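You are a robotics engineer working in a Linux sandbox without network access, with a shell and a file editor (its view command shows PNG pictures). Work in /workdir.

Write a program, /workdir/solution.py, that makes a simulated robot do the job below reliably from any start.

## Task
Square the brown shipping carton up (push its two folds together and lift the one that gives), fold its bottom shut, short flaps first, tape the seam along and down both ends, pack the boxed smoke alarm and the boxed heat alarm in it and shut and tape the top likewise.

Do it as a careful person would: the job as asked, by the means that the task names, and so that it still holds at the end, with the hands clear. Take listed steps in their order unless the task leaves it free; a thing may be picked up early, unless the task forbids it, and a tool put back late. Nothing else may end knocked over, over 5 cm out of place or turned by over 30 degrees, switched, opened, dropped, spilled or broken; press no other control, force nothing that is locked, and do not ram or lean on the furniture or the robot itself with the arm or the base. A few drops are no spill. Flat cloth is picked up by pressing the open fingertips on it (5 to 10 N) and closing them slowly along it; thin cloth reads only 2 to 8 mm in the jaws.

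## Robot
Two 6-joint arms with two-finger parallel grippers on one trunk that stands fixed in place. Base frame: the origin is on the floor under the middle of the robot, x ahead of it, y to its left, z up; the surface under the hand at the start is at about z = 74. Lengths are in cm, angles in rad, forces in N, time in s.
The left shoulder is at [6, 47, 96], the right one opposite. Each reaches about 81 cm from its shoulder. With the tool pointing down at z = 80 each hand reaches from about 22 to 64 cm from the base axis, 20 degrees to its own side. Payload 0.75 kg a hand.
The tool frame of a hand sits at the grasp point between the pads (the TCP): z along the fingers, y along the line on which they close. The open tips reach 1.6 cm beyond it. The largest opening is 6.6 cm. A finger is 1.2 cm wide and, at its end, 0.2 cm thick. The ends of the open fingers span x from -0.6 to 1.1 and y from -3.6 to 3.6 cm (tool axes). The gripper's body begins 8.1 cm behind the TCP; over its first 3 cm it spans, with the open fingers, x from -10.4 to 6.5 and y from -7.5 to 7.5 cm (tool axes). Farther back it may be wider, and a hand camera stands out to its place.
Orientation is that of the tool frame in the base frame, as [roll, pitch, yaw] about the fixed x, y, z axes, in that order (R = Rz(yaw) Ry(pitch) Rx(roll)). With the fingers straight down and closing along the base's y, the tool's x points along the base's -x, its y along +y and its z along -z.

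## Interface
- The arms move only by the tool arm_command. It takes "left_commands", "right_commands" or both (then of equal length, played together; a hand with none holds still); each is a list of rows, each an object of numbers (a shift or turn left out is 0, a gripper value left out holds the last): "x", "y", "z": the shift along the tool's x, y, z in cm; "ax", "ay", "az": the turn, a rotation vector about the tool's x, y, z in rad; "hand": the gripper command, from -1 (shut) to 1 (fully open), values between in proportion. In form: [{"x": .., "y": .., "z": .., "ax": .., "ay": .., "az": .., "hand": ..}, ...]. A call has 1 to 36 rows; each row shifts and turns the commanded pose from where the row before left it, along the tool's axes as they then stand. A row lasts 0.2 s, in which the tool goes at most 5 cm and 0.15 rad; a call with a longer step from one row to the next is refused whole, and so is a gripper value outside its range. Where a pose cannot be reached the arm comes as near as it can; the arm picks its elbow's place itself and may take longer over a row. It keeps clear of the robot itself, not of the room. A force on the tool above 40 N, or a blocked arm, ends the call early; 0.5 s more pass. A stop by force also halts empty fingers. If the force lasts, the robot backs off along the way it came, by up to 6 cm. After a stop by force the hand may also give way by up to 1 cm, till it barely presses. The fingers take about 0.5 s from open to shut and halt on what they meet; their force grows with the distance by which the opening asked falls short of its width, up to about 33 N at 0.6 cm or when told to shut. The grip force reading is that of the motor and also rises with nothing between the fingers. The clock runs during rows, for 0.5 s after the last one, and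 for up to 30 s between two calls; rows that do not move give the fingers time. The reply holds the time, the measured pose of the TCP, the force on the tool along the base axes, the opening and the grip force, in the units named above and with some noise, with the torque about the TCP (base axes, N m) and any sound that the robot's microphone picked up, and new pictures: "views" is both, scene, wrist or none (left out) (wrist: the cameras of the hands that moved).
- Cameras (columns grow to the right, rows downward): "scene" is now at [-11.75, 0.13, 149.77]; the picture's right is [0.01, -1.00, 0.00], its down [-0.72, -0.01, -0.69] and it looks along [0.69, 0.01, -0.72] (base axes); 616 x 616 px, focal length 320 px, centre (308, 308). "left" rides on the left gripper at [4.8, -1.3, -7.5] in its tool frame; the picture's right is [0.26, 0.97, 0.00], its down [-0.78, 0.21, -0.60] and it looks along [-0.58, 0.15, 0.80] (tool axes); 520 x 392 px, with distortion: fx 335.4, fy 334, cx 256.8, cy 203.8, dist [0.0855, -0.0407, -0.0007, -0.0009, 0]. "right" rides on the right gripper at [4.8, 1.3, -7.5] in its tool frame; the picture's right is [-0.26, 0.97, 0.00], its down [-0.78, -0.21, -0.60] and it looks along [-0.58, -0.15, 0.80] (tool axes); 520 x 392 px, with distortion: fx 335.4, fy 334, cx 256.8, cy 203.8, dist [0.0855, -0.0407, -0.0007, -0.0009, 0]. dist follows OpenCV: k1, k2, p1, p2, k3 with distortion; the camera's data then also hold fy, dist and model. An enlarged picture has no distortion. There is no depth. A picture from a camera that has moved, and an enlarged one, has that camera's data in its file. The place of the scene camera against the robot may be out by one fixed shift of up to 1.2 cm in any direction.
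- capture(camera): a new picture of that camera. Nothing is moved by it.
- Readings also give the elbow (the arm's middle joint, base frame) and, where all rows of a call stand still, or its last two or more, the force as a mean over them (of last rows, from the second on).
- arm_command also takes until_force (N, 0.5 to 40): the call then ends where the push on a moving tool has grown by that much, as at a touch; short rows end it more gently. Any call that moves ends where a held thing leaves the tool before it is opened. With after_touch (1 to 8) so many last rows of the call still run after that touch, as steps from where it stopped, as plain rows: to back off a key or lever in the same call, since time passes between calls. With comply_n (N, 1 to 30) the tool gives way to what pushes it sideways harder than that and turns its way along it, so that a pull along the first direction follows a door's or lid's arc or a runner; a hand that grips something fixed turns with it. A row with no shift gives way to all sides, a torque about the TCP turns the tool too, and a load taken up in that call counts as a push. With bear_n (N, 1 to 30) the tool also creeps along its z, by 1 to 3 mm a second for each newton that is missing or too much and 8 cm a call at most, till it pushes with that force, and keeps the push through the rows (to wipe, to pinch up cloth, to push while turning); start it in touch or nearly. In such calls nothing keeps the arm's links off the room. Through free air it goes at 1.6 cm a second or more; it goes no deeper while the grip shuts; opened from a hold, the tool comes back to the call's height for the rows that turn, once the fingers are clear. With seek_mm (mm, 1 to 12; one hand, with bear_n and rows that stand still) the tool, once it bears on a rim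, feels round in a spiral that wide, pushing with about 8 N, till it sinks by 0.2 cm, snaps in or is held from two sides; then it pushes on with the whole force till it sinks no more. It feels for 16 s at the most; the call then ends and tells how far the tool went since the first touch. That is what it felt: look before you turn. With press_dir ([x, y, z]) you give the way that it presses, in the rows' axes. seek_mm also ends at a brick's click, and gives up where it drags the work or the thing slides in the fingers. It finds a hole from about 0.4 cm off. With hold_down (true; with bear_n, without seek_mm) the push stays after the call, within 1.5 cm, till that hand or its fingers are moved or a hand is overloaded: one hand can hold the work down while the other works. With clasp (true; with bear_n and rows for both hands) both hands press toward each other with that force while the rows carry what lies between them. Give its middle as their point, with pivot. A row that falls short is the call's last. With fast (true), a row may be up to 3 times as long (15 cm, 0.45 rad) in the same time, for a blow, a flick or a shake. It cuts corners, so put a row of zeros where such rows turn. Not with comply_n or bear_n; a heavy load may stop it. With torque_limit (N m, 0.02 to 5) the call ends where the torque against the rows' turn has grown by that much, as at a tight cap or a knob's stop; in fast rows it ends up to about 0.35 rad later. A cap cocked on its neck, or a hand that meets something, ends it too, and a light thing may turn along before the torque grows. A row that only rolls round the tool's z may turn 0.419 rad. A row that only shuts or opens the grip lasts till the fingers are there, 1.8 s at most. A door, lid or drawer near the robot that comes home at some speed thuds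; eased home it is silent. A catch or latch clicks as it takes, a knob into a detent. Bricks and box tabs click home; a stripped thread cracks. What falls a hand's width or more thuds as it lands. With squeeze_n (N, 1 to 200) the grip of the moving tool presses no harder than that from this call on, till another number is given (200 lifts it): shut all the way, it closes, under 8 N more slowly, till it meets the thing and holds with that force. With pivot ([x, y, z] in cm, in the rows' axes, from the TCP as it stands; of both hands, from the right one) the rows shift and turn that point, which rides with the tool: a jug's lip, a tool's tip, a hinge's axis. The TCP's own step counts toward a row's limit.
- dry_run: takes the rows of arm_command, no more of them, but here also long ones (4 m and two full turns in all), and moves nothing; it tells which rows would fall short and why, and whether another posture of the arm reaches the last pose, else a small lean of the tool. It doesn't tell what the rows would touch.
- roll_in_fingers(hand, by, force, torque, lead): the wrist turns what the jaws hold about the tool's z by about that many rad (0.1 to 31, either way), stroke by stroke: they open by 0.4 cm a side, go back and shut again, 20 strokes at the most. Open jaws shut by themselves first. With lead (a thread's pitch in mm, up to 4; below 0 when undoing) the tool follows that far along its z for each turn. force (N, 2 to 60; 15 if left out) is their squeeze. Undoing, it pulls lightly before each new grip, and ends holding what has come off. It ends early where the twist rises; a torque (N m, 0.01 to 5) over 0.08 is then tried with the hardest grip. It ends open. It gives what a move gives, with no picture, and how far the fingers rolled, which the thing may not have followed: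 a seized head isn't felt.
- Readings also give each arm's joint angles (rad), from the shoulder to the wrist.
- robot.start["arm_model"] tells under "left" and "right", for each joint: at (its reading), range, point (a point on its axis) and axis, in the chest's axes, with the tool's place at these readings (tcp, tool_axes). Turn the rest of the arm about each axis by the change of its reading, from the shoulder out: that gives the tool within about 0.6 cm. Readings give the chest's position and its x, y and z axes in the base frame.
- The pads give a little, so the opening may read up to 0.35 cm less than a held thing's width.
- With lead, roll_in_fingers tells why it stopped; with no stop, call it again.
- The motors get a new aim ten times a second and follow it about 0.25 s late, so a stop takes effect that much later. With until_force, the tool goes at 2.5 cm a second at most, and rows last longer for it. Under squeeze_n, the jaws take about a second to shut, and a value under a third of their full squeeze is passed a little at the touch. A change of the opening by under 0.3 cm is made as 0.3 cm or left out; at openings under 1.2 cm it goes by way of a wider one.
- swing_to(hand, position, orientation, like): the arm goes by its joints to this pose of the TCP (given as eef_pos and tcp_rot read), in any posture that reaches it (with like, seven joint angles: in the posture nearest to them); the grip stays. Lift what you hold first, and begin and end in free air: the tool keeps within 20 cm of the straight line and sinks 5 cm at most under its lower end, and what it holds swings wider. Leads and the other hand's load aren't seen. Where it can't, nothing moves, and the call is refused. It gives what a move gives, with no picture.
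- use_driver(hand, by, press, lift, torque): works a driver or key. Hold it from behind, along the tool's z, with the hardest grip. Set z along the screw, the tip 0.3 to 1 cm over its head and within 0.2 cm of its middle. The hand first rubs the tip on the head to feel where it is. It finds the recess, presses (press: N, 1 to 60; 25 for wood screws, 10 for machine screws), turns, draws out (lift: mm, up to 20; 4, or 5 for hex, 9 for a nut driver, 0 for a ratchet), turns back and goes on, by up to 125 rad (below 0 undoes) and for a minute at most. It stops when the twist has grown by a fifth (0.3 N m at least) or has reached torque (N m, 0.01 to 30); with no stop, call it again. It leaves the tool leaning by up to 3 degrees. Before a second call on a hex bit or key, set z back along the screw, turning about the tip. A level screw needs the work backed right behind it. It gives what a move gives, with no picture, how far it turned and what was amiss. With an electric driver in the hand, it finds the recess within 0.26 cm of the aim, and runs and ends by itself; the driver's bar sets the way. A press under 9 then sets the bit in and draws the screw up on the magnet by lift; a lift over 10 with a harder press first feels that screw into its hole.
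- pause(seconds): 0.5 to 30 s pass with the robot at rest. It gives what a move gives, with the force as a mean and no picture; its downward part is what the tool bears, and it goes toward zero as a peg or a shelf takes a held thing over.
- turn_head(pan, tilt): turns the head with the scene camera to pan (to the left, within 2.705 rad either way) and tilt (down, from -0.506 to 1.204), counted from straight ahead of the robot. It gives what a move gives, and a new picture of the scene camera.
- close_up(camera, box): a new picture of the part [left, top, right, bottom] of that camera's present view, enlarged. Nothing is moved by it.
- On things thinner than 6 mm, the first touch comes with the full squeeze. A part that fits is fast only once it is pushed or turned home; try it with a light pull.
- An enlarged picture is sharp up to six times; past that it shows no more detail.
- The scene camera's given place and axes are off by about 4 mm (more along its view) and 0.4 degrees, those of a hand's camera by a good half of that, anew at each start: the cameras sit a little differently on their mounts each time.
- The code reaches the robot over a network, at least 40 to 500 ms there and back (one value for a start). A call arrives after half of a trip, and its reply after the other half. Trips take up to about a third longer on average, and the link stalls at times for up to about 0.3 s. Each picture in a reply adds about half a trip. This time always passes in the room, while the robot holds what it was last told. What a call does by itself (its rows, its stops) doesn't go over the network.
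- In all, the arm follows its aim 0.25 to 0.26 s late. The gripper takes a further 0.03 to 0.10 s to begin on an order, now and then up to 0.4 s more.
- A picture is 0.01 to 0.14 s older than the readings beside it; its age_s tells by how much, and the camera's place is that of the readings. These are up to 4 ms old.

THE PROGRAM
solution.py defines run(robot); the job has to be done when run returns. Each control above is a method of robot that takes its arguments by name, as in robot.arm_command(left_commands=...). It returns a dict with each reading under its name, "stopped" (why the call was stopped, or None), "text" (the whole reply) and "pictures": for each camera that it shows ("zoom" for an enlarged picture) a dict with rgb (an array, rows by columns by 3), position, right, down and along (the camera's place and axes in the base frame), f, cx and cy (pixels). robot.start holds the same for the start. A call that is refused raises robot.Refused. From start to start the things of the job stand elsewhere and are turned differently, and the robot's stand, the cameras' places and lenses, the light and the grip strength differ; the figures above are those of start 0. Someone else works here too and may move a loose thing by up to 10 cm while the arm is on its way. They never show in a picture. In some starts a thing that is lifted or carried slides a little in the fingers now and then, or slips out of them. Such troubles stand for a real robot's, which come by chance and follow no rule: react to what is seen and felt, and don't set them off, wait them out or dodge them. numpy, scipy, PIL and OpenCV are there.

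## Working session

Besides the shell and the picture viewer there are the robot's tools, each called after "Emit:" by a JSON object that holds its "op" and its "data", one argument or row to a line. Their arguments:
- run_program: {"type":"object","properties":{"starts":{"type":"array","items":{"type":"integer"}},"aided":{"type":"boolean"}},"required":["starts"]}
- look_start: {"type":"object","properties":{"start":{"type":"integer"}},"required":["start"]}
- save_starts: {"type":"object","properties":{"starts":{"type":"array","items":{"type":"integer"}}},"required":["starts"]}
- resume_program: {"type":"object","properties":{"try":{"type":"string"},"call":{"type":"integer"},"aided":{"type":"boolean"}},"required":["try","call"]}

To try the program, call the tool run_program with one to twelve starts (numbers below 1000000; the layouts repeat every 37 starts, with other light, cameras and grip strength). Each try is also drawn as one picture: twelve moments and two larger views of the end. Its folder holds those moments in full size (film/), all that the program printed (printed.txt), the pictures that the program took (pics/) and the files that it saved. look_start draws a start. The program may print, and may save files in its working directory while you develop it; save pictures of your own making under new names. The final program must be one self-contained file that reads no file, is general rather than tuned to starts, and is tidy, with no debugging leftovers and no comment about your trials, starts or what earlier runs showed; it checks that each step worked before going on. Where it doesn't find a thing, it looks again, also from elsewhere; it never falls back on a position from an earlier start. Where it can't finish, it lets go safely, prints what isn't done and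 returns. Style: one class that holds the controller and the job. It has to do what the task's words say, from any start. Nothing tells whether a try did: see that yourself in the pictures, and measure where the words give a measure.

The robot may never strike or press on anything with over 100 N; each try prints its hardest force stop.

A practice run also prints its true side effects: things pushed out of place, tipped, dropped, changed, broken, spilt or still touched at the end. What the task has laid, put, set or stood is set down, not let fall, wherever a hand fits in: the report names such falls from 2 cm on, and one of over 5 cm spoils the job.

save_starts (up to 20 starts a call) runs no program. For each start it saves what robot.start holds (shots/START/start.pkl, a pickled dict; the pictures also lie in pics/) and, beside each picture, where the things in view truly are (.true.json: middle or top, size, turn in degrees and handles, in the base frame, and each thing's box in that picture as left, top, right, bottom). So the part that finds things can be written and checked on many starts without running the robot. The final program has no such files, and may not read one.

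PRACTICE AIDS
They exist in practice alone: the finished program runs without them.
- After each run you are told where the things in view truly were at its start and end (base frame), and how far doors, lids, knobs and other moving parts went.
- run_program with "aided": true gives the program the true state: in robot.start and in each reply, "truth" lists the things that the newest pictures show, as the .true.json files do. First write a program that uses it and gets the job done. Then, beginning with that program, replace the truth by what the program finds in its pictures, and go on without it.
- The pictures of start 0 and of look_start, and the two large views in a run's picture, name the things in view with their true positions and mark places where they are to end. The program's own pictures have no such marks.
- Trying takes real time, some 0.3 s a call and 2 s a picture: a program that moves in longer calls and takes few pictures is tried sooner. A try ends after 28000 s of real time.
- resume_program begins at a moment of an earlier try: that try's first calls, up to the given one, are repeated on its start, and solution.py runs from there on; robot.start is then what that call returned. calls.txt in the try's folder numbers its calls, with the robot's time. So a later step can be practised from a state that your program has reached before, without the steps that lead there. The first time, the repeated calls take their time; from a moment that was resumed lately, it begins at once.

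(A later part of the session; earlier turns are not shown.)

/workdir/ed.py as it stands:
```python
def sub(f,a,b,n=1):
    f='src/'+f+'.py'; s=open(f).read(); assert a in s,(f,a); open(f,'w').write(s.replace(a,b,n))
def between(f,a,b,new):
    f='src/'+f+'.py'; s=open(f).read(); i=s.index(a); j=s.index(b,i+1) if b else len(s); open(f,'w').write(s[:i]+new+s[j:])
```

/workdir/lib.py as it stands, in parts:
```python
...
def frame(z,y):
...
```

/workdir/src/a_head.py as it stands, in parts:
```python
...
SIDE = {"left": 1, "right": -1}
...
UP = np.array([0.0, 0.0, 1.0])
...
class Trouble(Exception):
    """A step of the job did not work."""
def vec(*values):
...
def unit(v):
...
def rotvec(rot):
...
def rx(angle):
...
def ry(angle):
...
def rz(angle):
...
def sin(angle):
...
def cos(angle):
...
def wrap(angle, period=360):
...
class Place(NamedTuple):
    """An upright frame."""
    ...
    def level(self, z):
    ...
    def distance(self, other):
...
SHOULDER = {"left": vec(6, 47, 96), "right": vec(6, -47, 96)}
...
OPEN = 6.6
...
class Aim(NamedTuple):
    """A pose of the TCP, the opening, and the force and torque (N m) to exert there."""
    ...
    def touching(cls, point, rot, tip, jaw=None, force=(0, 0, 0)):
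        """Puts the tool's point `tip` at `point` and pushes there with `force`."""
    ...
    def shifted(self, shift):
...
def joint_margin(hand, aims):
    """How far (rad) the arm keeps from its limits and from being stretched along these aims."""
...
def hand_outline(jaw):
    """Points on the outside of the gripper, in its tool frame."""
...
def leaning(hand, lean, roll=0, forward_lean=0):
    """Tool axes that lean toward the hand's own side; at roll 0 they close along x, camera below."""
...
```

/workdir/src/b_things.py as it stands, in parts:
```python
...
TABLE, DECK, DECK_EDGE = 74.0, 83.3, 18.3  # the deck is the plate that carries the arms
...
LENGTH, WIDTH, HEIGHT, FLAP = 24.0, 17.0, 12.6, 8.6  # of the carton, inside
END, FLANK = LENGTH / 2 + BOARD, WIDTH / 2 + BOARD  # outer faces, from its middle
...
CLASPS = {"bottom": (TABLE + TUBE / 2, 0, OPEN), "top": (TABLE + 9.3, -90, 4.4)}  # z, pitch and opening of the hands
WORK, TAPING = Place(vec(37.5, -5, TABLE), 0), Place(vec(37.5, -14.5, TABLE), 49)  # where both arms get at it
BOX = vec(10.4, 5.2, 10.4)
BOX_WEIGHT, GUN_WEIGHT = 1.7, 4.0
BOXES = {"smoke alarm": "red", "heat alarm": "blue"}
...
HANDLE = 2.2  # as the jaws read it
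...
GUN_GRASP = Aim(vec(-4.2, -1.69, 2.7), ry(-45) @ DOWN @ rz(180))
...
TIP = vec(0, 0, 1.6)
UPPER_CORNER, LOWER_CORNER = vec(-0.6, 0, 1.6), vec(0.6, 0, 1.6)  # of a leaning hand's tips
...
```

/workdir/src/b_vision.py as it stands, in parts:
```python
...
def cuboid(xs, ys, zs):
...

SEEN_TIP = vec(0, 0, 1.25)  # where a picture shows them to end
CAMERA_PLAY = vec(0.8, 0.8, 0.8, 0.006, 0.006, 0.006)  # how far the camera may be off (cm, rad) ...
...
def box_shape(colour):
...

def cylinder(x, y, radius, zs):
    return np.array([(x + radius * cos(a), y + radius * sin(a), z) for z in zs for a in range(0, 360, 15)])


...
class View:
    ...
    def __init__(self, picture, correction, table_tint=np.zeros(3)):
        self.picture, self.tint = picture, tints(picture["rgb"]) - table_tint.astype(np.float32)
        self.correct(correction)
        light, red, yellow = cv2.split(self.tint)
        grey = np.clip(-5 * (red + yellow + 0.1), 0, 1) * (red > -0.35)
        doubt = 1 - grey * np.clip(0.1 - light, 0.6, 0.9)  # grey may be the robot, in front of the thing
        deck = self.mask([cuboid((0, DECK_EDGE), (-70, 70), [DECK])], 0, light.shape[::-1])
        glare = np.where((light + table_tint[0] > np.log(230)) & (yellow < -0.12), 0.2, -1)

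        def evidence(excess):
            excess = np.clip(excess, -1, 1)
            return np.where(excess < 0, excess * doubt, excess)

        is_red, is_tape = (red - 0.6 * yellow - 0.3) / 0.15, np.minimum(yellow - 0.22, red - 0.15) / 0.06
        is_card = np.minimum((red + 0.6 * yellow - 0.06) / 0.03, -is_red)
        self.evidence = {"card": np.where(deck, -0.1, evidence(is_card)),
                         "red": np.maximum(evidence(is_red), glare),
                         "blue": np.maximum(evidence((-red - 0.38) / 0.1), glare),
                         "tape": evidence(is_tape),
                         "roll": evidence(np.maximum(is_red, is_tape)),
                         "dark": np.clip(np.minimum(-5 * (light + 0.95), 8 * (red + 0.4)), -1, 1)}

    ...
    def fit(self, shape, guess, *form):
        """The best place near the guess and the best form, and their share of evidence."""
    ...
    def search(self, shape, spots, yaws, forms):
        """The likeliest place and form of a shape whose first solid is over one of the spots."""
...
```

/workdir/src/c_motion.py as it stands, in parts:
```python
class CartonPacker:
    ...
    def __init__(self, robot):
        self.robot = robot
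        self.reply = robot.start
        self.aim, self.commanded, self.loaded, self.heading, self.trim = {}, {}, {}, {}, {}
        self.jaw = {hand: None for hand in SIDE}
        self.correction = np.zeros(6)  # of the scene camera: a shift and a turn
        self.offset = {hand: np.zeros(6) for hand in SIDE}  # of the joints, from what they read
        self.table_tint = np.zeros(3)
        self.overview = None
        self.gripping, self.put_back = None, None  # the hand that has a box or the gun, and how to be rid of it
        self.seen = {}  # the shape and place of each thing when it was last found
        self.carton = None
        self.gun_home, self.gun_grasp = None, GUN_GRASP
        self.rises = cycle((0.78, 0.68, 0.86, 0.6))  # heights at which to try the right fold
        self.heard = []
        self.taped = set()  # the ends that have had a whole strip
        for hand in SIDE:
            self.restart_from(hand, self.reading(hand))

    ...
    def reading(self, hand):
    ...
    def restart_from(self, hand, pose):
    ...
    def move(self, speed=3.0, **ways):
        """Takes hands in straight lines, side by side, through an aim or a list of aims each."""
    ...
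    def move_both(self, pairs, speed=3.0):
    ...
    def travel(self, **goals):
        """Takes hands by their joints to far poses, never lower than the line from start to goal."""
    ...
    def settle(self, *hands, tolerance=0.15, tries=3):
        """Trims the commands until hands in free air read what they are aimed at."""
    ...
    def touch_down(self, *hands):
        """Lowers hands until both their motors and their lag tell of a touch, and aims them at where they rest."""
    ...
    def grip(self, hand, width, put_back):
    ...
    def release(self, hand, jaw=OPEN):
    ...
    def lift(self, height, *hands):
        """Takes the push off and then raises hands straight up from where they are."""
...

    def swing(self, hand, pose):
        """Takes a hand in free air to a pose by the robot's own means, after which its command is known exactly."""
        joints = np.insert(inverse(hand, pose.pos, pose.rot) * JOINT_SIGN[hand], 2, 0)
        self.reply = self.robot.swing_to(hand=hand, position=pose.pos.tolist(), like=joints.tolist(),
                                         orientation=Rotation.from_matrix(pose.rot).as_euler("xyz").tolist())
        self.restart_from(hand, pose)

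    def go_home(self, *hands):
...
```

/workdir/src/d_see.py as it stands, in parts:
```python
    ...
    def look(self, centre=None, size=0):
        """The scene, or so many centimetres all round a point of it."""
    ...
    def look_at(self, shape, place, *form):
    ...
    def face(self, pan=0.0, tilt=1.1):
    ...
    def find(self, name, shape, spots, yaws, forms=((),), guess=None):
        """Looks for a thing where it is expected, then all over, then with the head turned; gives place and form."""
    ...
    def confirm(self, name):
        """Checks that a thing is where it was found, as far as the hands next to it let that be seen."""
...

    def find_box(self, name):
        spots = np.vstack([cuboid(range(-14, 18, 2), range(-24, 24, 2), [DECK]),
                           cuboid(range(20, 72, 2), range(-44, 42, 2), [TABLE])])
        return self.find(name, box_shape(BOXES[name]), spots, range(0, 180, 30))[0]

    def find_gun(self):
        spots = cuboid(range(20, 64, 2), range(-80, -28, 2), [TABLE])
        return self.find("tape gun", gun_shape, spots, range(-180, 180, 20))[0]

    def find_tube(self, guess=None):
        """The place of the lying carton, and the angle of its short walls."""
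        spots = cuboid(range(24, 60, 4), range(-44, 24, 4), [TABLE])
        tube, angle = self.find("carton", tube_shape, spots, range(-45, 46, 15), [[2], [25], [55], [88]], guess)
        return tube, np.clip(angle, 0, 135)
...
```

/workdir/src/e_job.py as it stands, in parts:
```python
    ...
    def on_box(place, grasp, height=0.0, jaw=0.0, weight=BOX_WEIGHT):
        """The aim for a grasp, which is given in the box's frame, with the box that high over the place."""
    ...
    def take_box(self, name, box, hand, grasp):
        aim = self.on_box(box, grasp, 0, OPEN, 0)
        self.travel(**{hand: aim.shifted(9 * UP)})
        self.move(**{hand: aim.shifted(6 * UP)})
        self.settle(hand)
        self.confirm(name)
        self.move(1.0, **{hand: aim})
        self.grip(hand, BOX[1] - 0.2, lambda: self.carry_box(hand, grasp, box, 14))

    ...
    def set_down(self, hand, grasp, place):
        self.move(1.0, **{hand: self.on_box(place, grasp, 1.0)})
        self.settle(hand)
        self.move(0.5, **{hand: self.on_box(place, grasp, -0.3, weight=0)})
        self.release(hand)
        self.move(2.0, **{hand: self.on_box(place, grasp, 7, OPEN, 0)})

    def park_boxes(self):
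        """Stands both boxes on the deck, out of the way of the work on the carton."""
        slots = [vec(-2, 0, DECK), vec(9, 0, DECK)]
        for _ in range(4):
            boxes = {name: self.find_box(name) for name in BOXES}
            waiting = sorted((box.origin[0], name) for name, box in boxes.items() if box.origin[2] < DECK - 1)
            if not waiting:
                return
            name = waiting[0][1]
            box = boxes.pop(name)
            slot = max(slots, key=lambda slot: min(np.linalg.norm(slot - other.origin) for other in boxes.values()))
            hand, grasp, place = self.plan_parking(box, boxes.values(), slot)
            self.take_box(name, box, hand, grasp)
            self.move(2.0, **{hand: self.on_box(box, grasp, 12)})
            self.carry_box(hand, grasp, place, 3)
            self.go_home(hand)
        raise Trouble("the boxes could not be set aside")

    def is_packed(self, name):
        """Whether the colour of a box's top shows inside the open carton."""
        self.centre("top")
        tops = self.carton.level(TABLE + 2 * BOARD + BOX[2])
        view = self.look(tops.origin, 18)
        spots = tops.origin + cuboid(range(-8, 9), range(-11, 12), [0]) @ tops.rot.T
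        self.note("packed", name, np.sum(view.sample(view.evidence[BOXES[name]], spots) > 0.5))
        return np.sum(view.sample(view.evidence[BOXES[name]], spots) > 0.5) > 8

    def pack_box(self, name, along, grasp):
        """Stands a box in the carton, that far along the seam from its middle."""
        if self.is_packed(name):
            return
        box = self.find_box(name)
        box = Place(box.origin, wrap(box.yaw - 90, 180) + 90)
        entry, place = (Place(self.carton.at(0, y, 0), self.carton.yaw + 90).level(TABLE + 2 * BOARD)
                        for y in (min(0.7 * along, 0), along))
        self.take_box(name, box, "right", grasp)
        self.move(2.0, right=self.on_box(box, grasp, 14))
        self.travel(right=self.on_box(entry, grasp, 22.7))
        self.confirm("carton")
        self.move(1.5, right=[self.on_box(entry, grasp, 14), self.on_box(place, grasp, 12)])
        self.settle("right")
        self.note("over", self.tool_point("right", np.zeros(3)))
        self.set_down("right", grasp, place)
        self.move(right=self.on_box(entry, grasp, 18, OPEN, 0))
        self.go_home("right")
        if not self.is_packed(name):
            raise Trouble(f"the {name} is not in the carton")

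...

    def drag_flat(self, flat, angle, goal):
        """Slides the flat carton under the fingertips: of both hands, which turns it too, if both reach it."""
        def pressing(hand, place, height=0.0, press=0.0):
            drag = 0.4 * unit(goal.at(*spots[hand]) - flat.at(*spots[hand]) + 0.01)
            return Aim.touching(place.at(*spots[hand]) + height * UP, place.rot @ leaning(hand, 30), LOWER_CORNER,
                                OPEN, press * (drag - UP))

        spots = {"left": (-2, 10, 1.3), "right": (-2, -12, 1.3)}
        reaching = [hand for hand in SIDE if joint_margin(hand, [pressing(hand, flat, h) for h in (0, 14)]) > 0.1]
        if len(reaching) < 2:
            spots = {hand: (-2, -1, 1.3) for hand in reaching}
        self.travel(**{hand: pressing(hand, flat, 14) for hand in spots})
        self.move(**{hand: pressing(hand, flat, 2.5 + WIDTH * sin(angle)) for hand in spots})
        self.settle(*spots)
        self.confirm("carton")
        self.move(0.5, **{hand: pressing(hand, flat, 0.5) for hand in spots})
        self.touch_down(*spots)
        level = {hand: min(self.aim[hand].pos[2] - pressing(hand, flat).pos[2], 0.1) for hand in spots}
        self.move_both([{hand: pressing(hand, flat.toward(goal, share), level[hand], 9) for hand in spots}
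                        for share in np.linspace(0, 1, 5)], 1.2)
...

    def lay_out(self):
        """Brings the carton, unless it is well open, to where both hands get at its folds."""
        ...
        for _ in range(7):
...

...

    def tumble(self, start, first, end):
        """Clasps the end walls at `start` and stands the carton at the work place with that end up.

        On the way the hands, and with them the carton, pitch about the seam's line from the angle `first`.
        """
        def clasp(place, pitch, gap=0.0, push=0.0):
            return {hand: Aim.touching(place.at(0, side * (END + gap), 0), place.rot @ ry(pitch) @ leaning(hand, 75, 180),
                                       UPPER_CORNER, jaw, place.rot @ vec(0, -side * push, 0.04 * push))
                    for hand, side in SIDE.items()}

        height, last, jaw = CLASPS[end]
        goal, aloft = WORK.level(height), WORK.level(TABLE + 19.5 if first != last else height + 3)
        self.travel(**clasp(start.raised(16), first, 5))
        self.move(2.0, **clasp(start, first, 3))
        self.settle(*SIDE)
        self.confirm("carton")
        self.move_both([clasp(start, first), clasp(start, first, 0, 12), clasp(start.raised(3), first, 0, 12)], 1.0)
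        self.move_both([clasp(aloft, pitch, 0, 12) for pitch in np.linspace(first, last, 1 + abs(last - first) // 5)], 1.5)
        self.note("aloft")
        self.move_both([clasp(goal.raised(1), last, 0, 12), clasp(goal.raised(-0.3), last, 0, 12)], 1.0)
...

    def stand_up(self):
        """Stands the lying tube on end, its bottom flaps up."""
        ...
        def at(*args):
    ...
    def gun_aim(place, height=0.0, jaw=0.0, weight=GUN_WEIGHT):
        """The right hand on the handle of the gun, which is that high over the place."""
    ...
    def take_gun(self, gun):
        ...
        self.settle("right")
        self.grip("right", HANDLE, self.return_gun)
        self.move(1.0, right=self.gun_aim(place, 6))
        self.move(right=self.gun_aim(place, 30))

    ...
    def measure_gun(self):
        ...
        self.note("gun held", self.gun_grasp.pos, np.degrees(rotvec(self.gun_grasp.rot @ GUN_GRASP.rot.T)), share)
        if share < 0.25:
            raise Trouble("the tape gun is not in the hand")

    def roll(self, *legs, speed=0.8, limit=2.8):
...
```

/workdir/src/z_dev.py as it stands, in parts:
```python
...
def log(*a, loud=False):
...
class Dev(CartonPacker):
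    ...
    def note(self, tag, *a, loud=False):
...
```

```bash
cd /workdir && cat > /tmp/e.py <<'EOF'
import sys; sys.path.insert(0,'/workdir')
from ed import *
sub('b_vision','''def cylinder(''','''def fallen_box_shape(colour):
    """A box on one of its broad faces, its top toward y."""
    x, z, y = BOX / vec(2, 1, 2)

    def shape(eye):
        sides = [cuboid([end], (-y, y), (0, z)) for end in (-x, x) if eye[0] / end > 1]
        sides += [cuboid((-x, x), [end], (0, z)) for end in (-y, y) if eye[1] / end > 1]
        return {colour: [cuboid((-x, x), (y - 2.2, y), [z])] + sides, "white": [cuboid((-x, x), (-y, y - 2.2), [z])]}
    return shape


def cylinder(''')
sub('b_vision','''                         "tape": evidence(is_tape),
''','''                         "white": np.minimum(2 * grey - 1, np.clip(5 * (light + 0.6), -1, 1)),
                         "tape": evidence(is_tape),
''')
sub('b_vision','''SEEN_TIP = ''','''BOX_SPOTS = np.vstack([cuboid(range(-14, 18, 2), range(-24, 24, 2), [DECK]),
                       cuboid(range(20, 72, 2), range(-44, 42, 2), [TABLE])])

SEEN_TIP = ''')
between('d_see','    def find_box(','    def find_gun(','''    def find_box(self, name):
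        return self.find(name, box_shape(BOXES[name]), BOX_SPOTS, range(0, 180, 30))[0]

    def find_fallen(self, name):
        """The place of a box if it lies on a broad face."""
        shape = fallen_box_shape(BOXES[name])
        guess = self.look().search(shape, BOX_SPOTS, range(0, 360, 30), [()])
        place, share = self.look_at(shape, *guess).fit(shape, *guess) if guess else (None, 0)
        self.note("fallen", name, place, share, loud=True)
        self.seen[name] = shape, place
        return place if share > 0.42 else None

''')
sub('c_motion','''        self.carton = None
''','''        self.carton = None
        self.astray = set()  # the boxes that were reached for and not set down
''')
# generic drag and clasp
sub('c_motion','''    def swing(self''','''    def drag(self, name, start, goal, contacts, hover):
        """Slides a thing under open fingertips; `contacts` has each hand's point and axes in the thing's frame."""
        def pressing(place, heights, press=0.0):
            aims = {}
            for (hand, (spot, rot)), height in zip(contacts.items(), np.broadcast_to(heights, len(contacts))):
                pull = 0.4 * unit(goal.at(*spot) - start.at(*spot) + 0.01)
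                aims[hand] = Aim.touching(place.at(*spot) + height * UP, place.rot @ rot, LOWER_CORNER, OPEN,
                                          press * (pull - UP))
            return aims

        self.travel(**pressing(start, 14))
        self.move(**pressing(start, hover))
        self.settle(*contacts)
        self.confirm(name)
        self.move(0.5, **pressing(start, 0.6))
        self.touch_down(*contacts)
        levels = [min(self.aim[hand].pos[2] - aim.pos[2], 0.1) for hand, aim in pressing(start, 0).items()]
        self.move_both([pressing(start.toward(goal, share), levels, 9) for share in np.linspace(0, 1, 5)], 1.2)
        self.lift(16, *contacts)
        self.go_home(*contacts)

    def clasp(self, name, clasping, way, squeeze):
        """Carries a thing between both hands; `clasping` gives their aims for a stage of the way, a gap and a push."""
        def raised(stage, gap, height):
            return {hand: aim.shifted(height * UP) for hand, aim in clasping(stage, gap).items()}

        first, last = way[0], way[-1]
        self.travel(**raised(first, 5, 16))
        self.move(2.0, **clasping(first, 3))
        self.settle(*SIDE)
        self.confirm(name)
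        self.move_both([clasping(first)] + [clasping(stage, 0, squeeze) for stage in way], 1.2)
        self.note("clasped")
        self.move_both([clasping(last), clasping(last, 3)], 1.0)
        self.move(**raised(last, 6, 16))
        self.go_home(*SIDE)

    def swing(self''')
between('e_job','    def drag_flat(','    def lay_out(','''    def drag_flat(self, flat, angle, goal):
        """Slides the flat carton with both hands, which turns it too, or else with the one that reaches it."""
        def reaches(hand, spot, rot):
            aim = Aim.touching(flat.at(*spot), flat.rot @ rot, LOWER_CORNER)
            return joint_margin(hand, [aim, aim.shifted(14 * UP)]) > 0.1

        contacts = {hand: ((-2, 11 * side - 1, 1.3), leaning(hand, 30)) for hand, side in SIDE.items()}
        if not all(reaches(hand, *contacts[hand]) for hand in SIDE):
            contacts = {hand: ((-2, -1, 1.3), rot) for hand, (spot, rot) in contacts.items() if reaches(hand, spot, rot)}
        if not contacts:
            raise Trouble("the flat carton is out of reach")
        self.drag("carton", flat, goal, contacts, 2.5 + WIDTH * sin(angle))

''')
between('e_job','    def tumble(','    def stand_up(','''    def tumble(self, start, first, end):
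        """Clasps the end walls at `start` and stands the carton at the work place with that end up.

        On the way the hands, and with them the carton, pitch about the seam's line from the angle `first`.
        """
        def clasping(stage, gap=0.0, push=0.0):
            place, pitch = stage
            return {hand: Aim.touching(place.at(0, side * (END + gap), 0), place.rot @ ry(pitch) @ leaning(hand, 75, 180),
                                       UPPER_CORNER, jaw, place.rot @ vec(0, -side * push, 0.04 * push))
                    for hand, side in SIDE.items()}

        height, last, jaw = CLASPS[end]
        aloft = WORK.level(TABLE + 19.5 if first != last else height + 3)
        way = [(start, first), (start.raised(3), first)]
        way += [(aloft, pitch) for pitch in np.linspace(first, last, 1 + abs(last - first) // 5)]
        self.clasp("carton", clasping, way + [(WORK.level(height + rise), last) for rise in (1, -0.3)], 12)
        self.carton = WORK

''')
sub('e_job','''        aim = self.on_box(box, grasp, 0, OPEN, 0)
        self.travel(**{hand: aim.shifted(9 * UP)})
''','''        aim = self.on_box(box, grasp, 0, OPEN, 0)
        self.astray.add(name)
        self.travel(**{hand: aim.shifted(9 * UP)})
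''')
sub('e_job','''        self.release(hand)
        self.move(2.0, **{hand: self.on_box(place, grasp, 7, OPEN, 0)})

''','''        self.release(hand)
        self.move(2.0, **{hand: self.on_box(place, grasp, 7, OPEN, 0)})
        self.astray.clear()

    def tip_up(self, name, box):
        """Clasps a fallen box by its sides, near its top, and turns it upright."""
        def clasping(stage, gap=0.0, push=0.0):
            angle, rise = stage
            centre = box.at(0, 0, rise + BOX[2] / 2 * sin(angle) + BOX[1] / 2 * cos(angle))
            body = box.rot @ rx(angle)
            aims = {}
            for hand, side in SIDE.items():
                rot = body @ rx(-15) @ rz(-90 * facing) @ leaning(hand, TIP_LEAN)
                point = centre + body @ vec(facing * side * (BOX[0] / 2 + gap), 3.2, 1)
                aims[hand] = Aim.touching(point, rot, UPPER_CORNER, 2.4, -facing * side * push * body[:, 0] + 0.1 * push * UP)
            return aims

        facing = np.sign(sin(box.yaw))
        self.clasp(name, clasping, [(0, 0)] + [(angle, 1.2) for angle in range(0, 91, 6)] + [(90, -0.3)], 9)

    def pick_up_fallen(self):
        """Stands a box up again that has fallen over, first sliding it to where both hands get at its sides."""
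        for name, _ in product(list(self.astray), range(6)):
            box = self.find_fallen(name)
            if box is None:
                return self.astray.clear()
            on_deck = box.origin[2] > DECK - 1
            spot = vec(np.clip(box.origin[0], -4, 10), 0, DECK) if on_deck else vec(33, np.clip(box.origin[1], -5, 15), TABLE)
            swing = -wrap(box.yaw - 90, 180)
            goal = Place(spot, box.yaw + np.clip(swing, -50, 50))
            if box.distance(goal) < 5 and abs(swing) < 20:
                self.tip_up(name, box)
            else:
                hand = "right" if on_deck or box.origin[1] < 0 else "left"
                toward = (box.origin + spot) / 2 - SHOULDER[hand]
                azimuth = np.degrees(np.arctan2(toward[1], toward[0])) + 90 * SIDE[hand] - (box.yaw + goal.yaw) / 2
                self.drag(name, box, goal, {hand: ((0, 0, BOX[1]), rz(azimuth) @ leaning(hand, 30))}, 2.5)
        if self.astray:
            raise Trouble("a box that fell over could not be stood up")

''')
sub('e_job','''        slots = [vec(-2, 0, DECK), vec(9, 0, DECK)]
''','''        slots = [vec(-2, 0, DECK), vec(9, 0, DECK)]
        self.pick_up_fallen()
''')
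sub('e_job','''        if self.is_packed(name):
            return
        box = self.find_box(name)
''','''        if self.is_packed(name):
            return self.astray.clear()
        self.pick_up_fallen()
        box = self.find_box(name)
''')
sub('b_things','BOX = vec(','TIP_LEAN = 58\nBOX = vec(')
sub('e_job','''        self.settle("right")
        self.move(0.5, right=self.gun_aim(place, -0.2, weight=0))
''','''        self.settle("right")
        self.move(0.5, right=self.gun_aim(place, 0.6 + self.gun_grasp.pos[2] - GUN_GRASP.pos[2]))
        self.touch_down("right")
''')
sub('e_job','''        if share < 0.25:
            raise Trouble("the tape gun is not in the hand")
''','''        sag = np.degrees(np.linalg.norm(rotvec(self.gun_grasp.rot @ GUN_GRASP.rot.T)))
        if share < 0.25 or sag > 13 or np.linalg.norm(self.gun_grasp.pos - GUN_GRASP.pos) > 1.6:
            raise Trouble("the tape gun has slid in the fingers")
''')
sub('e_job','''        self.grip("right", HANDLE, self.return_gun)
''','''        self.grip("right", HANDLE, self.return_gun)
        self.gun_grasp = GUN_GRASP
''')
EOF
python3 /tmp/e.py; cat > x.py <<'EOF'
def custom(job):
    global TIP_LEAN
    job.astray = {'smoke alarm'}
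    for h in SIDE: job.restart_from(h, job.reading(h))
    for h in SIDE: job.swing(h, job.reading(h).shifted(UP))
    job.go_home(*SIDE)
    job.pick_up_fallen()
    log(job.find_box('smoke alarm'), loud=True)
EOF
python3 build.py cp=106_start23:277 notes=clasped x=x.py loud=1; sed -n 333,338p runs/106_start23/calls.txt
```

```text
runs/106_start23/cp_277_7_packing_the_alarms.b64
333 577.6 s arm_command
334 578.7 s arm_command
335 579.7 s arm_command
336 585.7 s arm_command
337 585.8 s close_up
338 585.9 s close_up
```

Emit:
{"op": "resume_program", "data": {
  "try": "106_start23",
  "call": 336,
  "aided": true
}}

```text
start 23: the program ran to its end; ended at 603 s after 10 calls; force stops 0; side effects: sh smoke is still touched; sh smoke was dropped, not set down; boxed smoke alarm was let fall 11 cm into its place; picture: runs/107_start23/film.png
truly, at the start (base frame, cm): boxed smoke alarm middle [34.6, 9.2, 79.2], turned 108.0 degrees; brown shipping carton inside top [34.7, -17.2, 82.8], turned -73.0 degrees; boxed heat alarm middle [55.4, 6.4, 79.2], turned -167.0 degrees; brown shipping carton left wall middle [39.2, -12.2, 74.9], turned to 2.0 degrees (shut 90.0, open 0.0); brown shipping carton left bottom flap middle [29.4, -15.2, 74.9], turned to 0.0 degrees (shut 90.0, open 0.0); brown shipping carton front bottom flap middle [30.0, -18.7, 74.2], turned to 0.0 degrees (shut 90.0, open 0.0); brown shipping carton back wall middle [45.2, -31.8, 75.2], turned to 178.0 degrees (shut 90.0, open 0.0); brown shipping carton left top flap middle [48.9, -9.2, 74.9], turned to 0.0 degrees (shut 90.0, open 0.0); brown shipping carton back bottom flap middle [35.0, -34.9, 75.2], turned to 0.0 degrees (shut 90.0, open 0.0); brown shipping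 carton front top flap middle [50.3, -12.4, 74.2], turned to 0.0 degrees (shut 90.0, open 0.0); brown shipping carton back top flap middle [55.3, -28.7, 75.2], turned to 0.0 degrees (shut 90.0, open 0.0); carton leaflet middle [73.7, -15.4, 87.3], turned -91.0 degrees
truly, at the end (base frame, cm): brown shipping carton middle [46.4, -4.3, 80.5], turned -87.0 degrees; boxed smoke alarm middle [-2.6, -1.0, 85.9], turned 90.0 degrees; boxed heat alarm middle [37.6, 0.8, 79.9], turned 93.0 degrees; brown shipping carton back top flap middle [29.0, -5.2, 91.1], turned to -1.2 degrees (shut 90.0, open 0.0); brown shipping carton back wall middle [29.1, -5.2, 80.5], turned to 90.1 degrees (shut 90.0, open 0.0); brown shipping carton left top flap middle [37.1, 7.5, 90.7], turned to 0.0 degrees (shut 90.0, open 0.0); brown shipping carton back bottom flap middle [33.4, -4.9, 74.2], turned to 90.0 degrees (shut 90.0, open 0.0); brown shipping carton left wall middle [37.1, 7.5, 80.5], turned to 89.9 degrees (shut 90.0, open 0.0); brown shipping carton right top flap middle [38.4, -16.9, 90.7], turned to 0.0 degrees (shut 90.0, open 0.0)
truly, parts that move: brown shipping carton left wall turns from 90 (shut) to 0 (open) degrees: 2 at the start, 2 to 135 on the way, 89.9 at the end; brown shipping carton left bottom flap turns from 90 (shut) to 0 (open) degrees: 0 at the start, 0 to 100.4 on the way, 89.8 at the end; brown shipping carton front bottom flap turns from 90 (shut) to 0 (open) degrees: 0 at the start, -2.5 to 90.3 on the way, 90 at the end; brown shipping carton back wall turns from 90 (shut) to 0 (open) degrees: 178 at the start, 45 to 178 on the way, 90.1 at the end; brown shipping carton left top flap turns from 90 (shut) to 0 (open) degrees: 0 at the start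, 0 to 0 on the way, 0 at the end; brown shipping carton back bottom flap turns from 90 (shut) to 0 (open) degrees: 0 at the start, -4.8 to 90.3 on the way, 90 at the end; brown shipping carton front top flap turns from 90 (shut) to 0 (open) degrees: 0 at the start, -9.1 to 2.4 on the way, -4.3 at the end; brown shipping carton back top flap turns from 90 (shut) to 0 (open) degrees: 0 at the start, -7.3 to 3.8 on the way, -1.2 at the end
282 fallen smoke alarm (-2.4 -0.9 83.3|90) 0.82  
285 still (-2.4 -0.9 83.3|90) (-2.4 -0.9 83.3|90) 112.19 112.19 0.81  
  TEXT 286 left hand out of reach, approached as far as the arm can: row 18 (row 18: joint 6 at its end (1 is at the shou
FAILED Trouble('a pose was out of reach') ['custom:1682', 'pick_up_fallen:930', 'tip_up:917', 'clasp:660', 'move_both:562', 'move:559', 'play:525', 'after_stop:536']
287 failed  | (37.8 -4.8 80.5|3) [37.1  7.5 80.5] [29.1 -5.2 80.5] wall 90 B - - - 90 T 0 0 - -1
```

```bash
cd /workdir && cat > k9.py <<'EOF'
import glob
exec(''.join(open(f).read() for f in sorted(glob.glob('src/[a-e]_*.py'))))
O=hand_outline(2.4)
def way(box,hand,lean,roll,p0):
    side=SIDE[hand]; facing=np.sign(sin(box.yaw)); A=[]
    for angle,gap,up in [(0,5,16),(0,3,0)]+[(a,0,0) for a in range(0,91,10)]+[(90,6,16)]:
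        centre=box.at(0,0,up+BOX[2]/2*sin(angle)+BOX[1]/2*cos(angle)); body=box.rot@rx(angle)
        rot=body@rx(p0)@rz(-90*facing)@leaning(hand,lean,roll)
        A.append(Aim.touching(centre+body@vec(facing*side*(5.2+gap),3.2,.8),rot,TIP))
    return joint_margin(hand,A),min((a.pos+O@a.rot.T)[:,2].min() for a in A)-box.origin[2]
for nm,spots in (('deck',[vec(x,y,DECK) for x in (-7,3,13) for y in (-5,5)]),('table',[vec(x,y,TABLE) for x in (29,37) for y in (-8,5,18)])):
  for yaw in (90,-90):
    for hand in SIDE:
        out=[]
        for roll in (0,90,180,-90):
            for p0 in (-30,-10):
                r=[way(Place(s,yaw+d),hand,58,roll,p0) for s in spots for d in (-20,0,20)]
                out.append('%d/%d: %.2f,%.1f'%(roll,p0,min(x[0] for x in r),min(x[1] for x in r)))
        print(nm,yaw,hand,' | '.join(out))
EOF
python3 k9.py
```

```text
deck 90 left 0/-30: -1.00,1.4 | 0/-10: -1.00,1.5 | 90/-30: -1.00,0.9 | 90/-10: -1.00,1.4 | 180/-30: -1.00,-1.2 | 180/-10: -1.00,-0.8 | -90/-30: -1.00,0.3 | -90/-10: -1.00,-2.3
deck 90 right 0/-30: -1.00,1.4 | 0/-10: -1.00,1.5 | 90/-30: -1.00,0.9 | 90/-10: -1.00,1.4 | 180/-30: -1.00,-1.2 | 180/-10: -1.00,-0.8 | -90/-30: -1.00,0.3 | -90/-10: -1.00,-2.3
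deck -90 left 0/-30: -1.00,1.4 | 0/-10: -1.00,1.5 | 90/-30: -1.00,0.3 | 90/-10: -1.00,-2.3 | 180/-30: -1.00,-1.2 | 180/-10: -1.00,-0.8 | -90/-30: -1.00,0.9 | -90/-10: -1.00,1.4
deck -90 right 0/-30: -1.00,1.4 | 0/-10: -1.00,1.5 | 90/-30: -1.00,0.3 | 90/-10: -1.00,-2.3 | 180/-30: -1.00,-1.2 | 180/-10: -1.00,-0.8 | -90/-30: -1.00,0.9 | -90/-10: -1.00,1.4
table 90 left 0/-30: -1.00,1.4 | 0/-10: -1.00,1.5 | 90/-30: -1.00,0.9 | 90/-10: -1.00,1.4 | 180/-30: -1.00,-1.2 | 180/-10: -1.00,-0.8 | -90/-30: -1.00,0.3 | -90/-10: -1.00,-2.3
table 90 right 0/-30: -1.00,1.4 | 0/-10: -1.00,1.5 | 90/-30: -1.00,0.9 | 90/-10: -1.00,1.4 | 180/-30: -1.00,-1.2 | 180/-10: -1.00,-0.8 | -90/-30: -1.00,0.3 | -90/-10: -1.00,-2.3
table -90 left 0/-30: -1.00,1.4 | 0/-10: -1.00,1.5 | 90/-30: -1.00,0.3 | 90/-10: -1.00,-2.3 | 180/-30: -1.00,-1.2 | 180/-10: -1.00,-0.8 | -90/-30: -1.00,0.9 | -90/-10: -1.00,1.4
table -90 right 0/-30: -1.00,1.4 | 0/-10: -1.00,1.5 | 90/-30: -1.00,0.3 | 90/-10: -1.00,-2.3 | 180/-30: -1.00,-1.2 | 180/-10: -1.00,-0.8 | -90/-30: -1.00,0.9 | -90/-10: -1.00,1.4
```

```bash
cd /workdir && ls && wc -l src/*.py
```

```text
build.py
cart.py
col.py
col2.py
dopt.py
e1.py
e10.py
e11.py
e12.py
e13.py
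e14.py
e15.py
e16.py
e17.py
e18.py
e19.py
e2.py
e20.py
e21.py
e22.py
e23.py
e24.py
e3.py
e4.py
e5.py
e6.py
e7.py
e8.py
e9.py
e9b.py
ed.py
fake.py
fitk.py
geo.py
grid.py
hv.py
k1.py
k2.py
k3.py
k4.py
k5.py
k6.py
k7.py
k8.py
k9.py
lg.py
lib.py
m.png
m2.png
maps.py
mk.sh
mont.py
pics
rl.py
runs
shots
side.py
solution.py
src
start0
t1.py
t2.py
t3.py
t4.py
t5.py
tab.py
tips.pkl
v10.py
v11.py
v12.py
v13.py
v14.py
v15.py
v16.py
v17.py
v18.py
v19.py
v2.py
v3.py
v4.py
v5.py
v6.py
v7.py
v8.py
v9.py
vc.py
vc2.py
vt.py
x.py
x1.py
x2.py
x3.py
x4.py
x5.py
x6.py
x7.py
  215 src/a_head.py
   34 src/b_things.py
  191 src/b_vision.py
  274 src/c_motion.py
  136 src/d_see.py
  700 src/e_job.py
  122 src/z_dev.py
 1672 total
```

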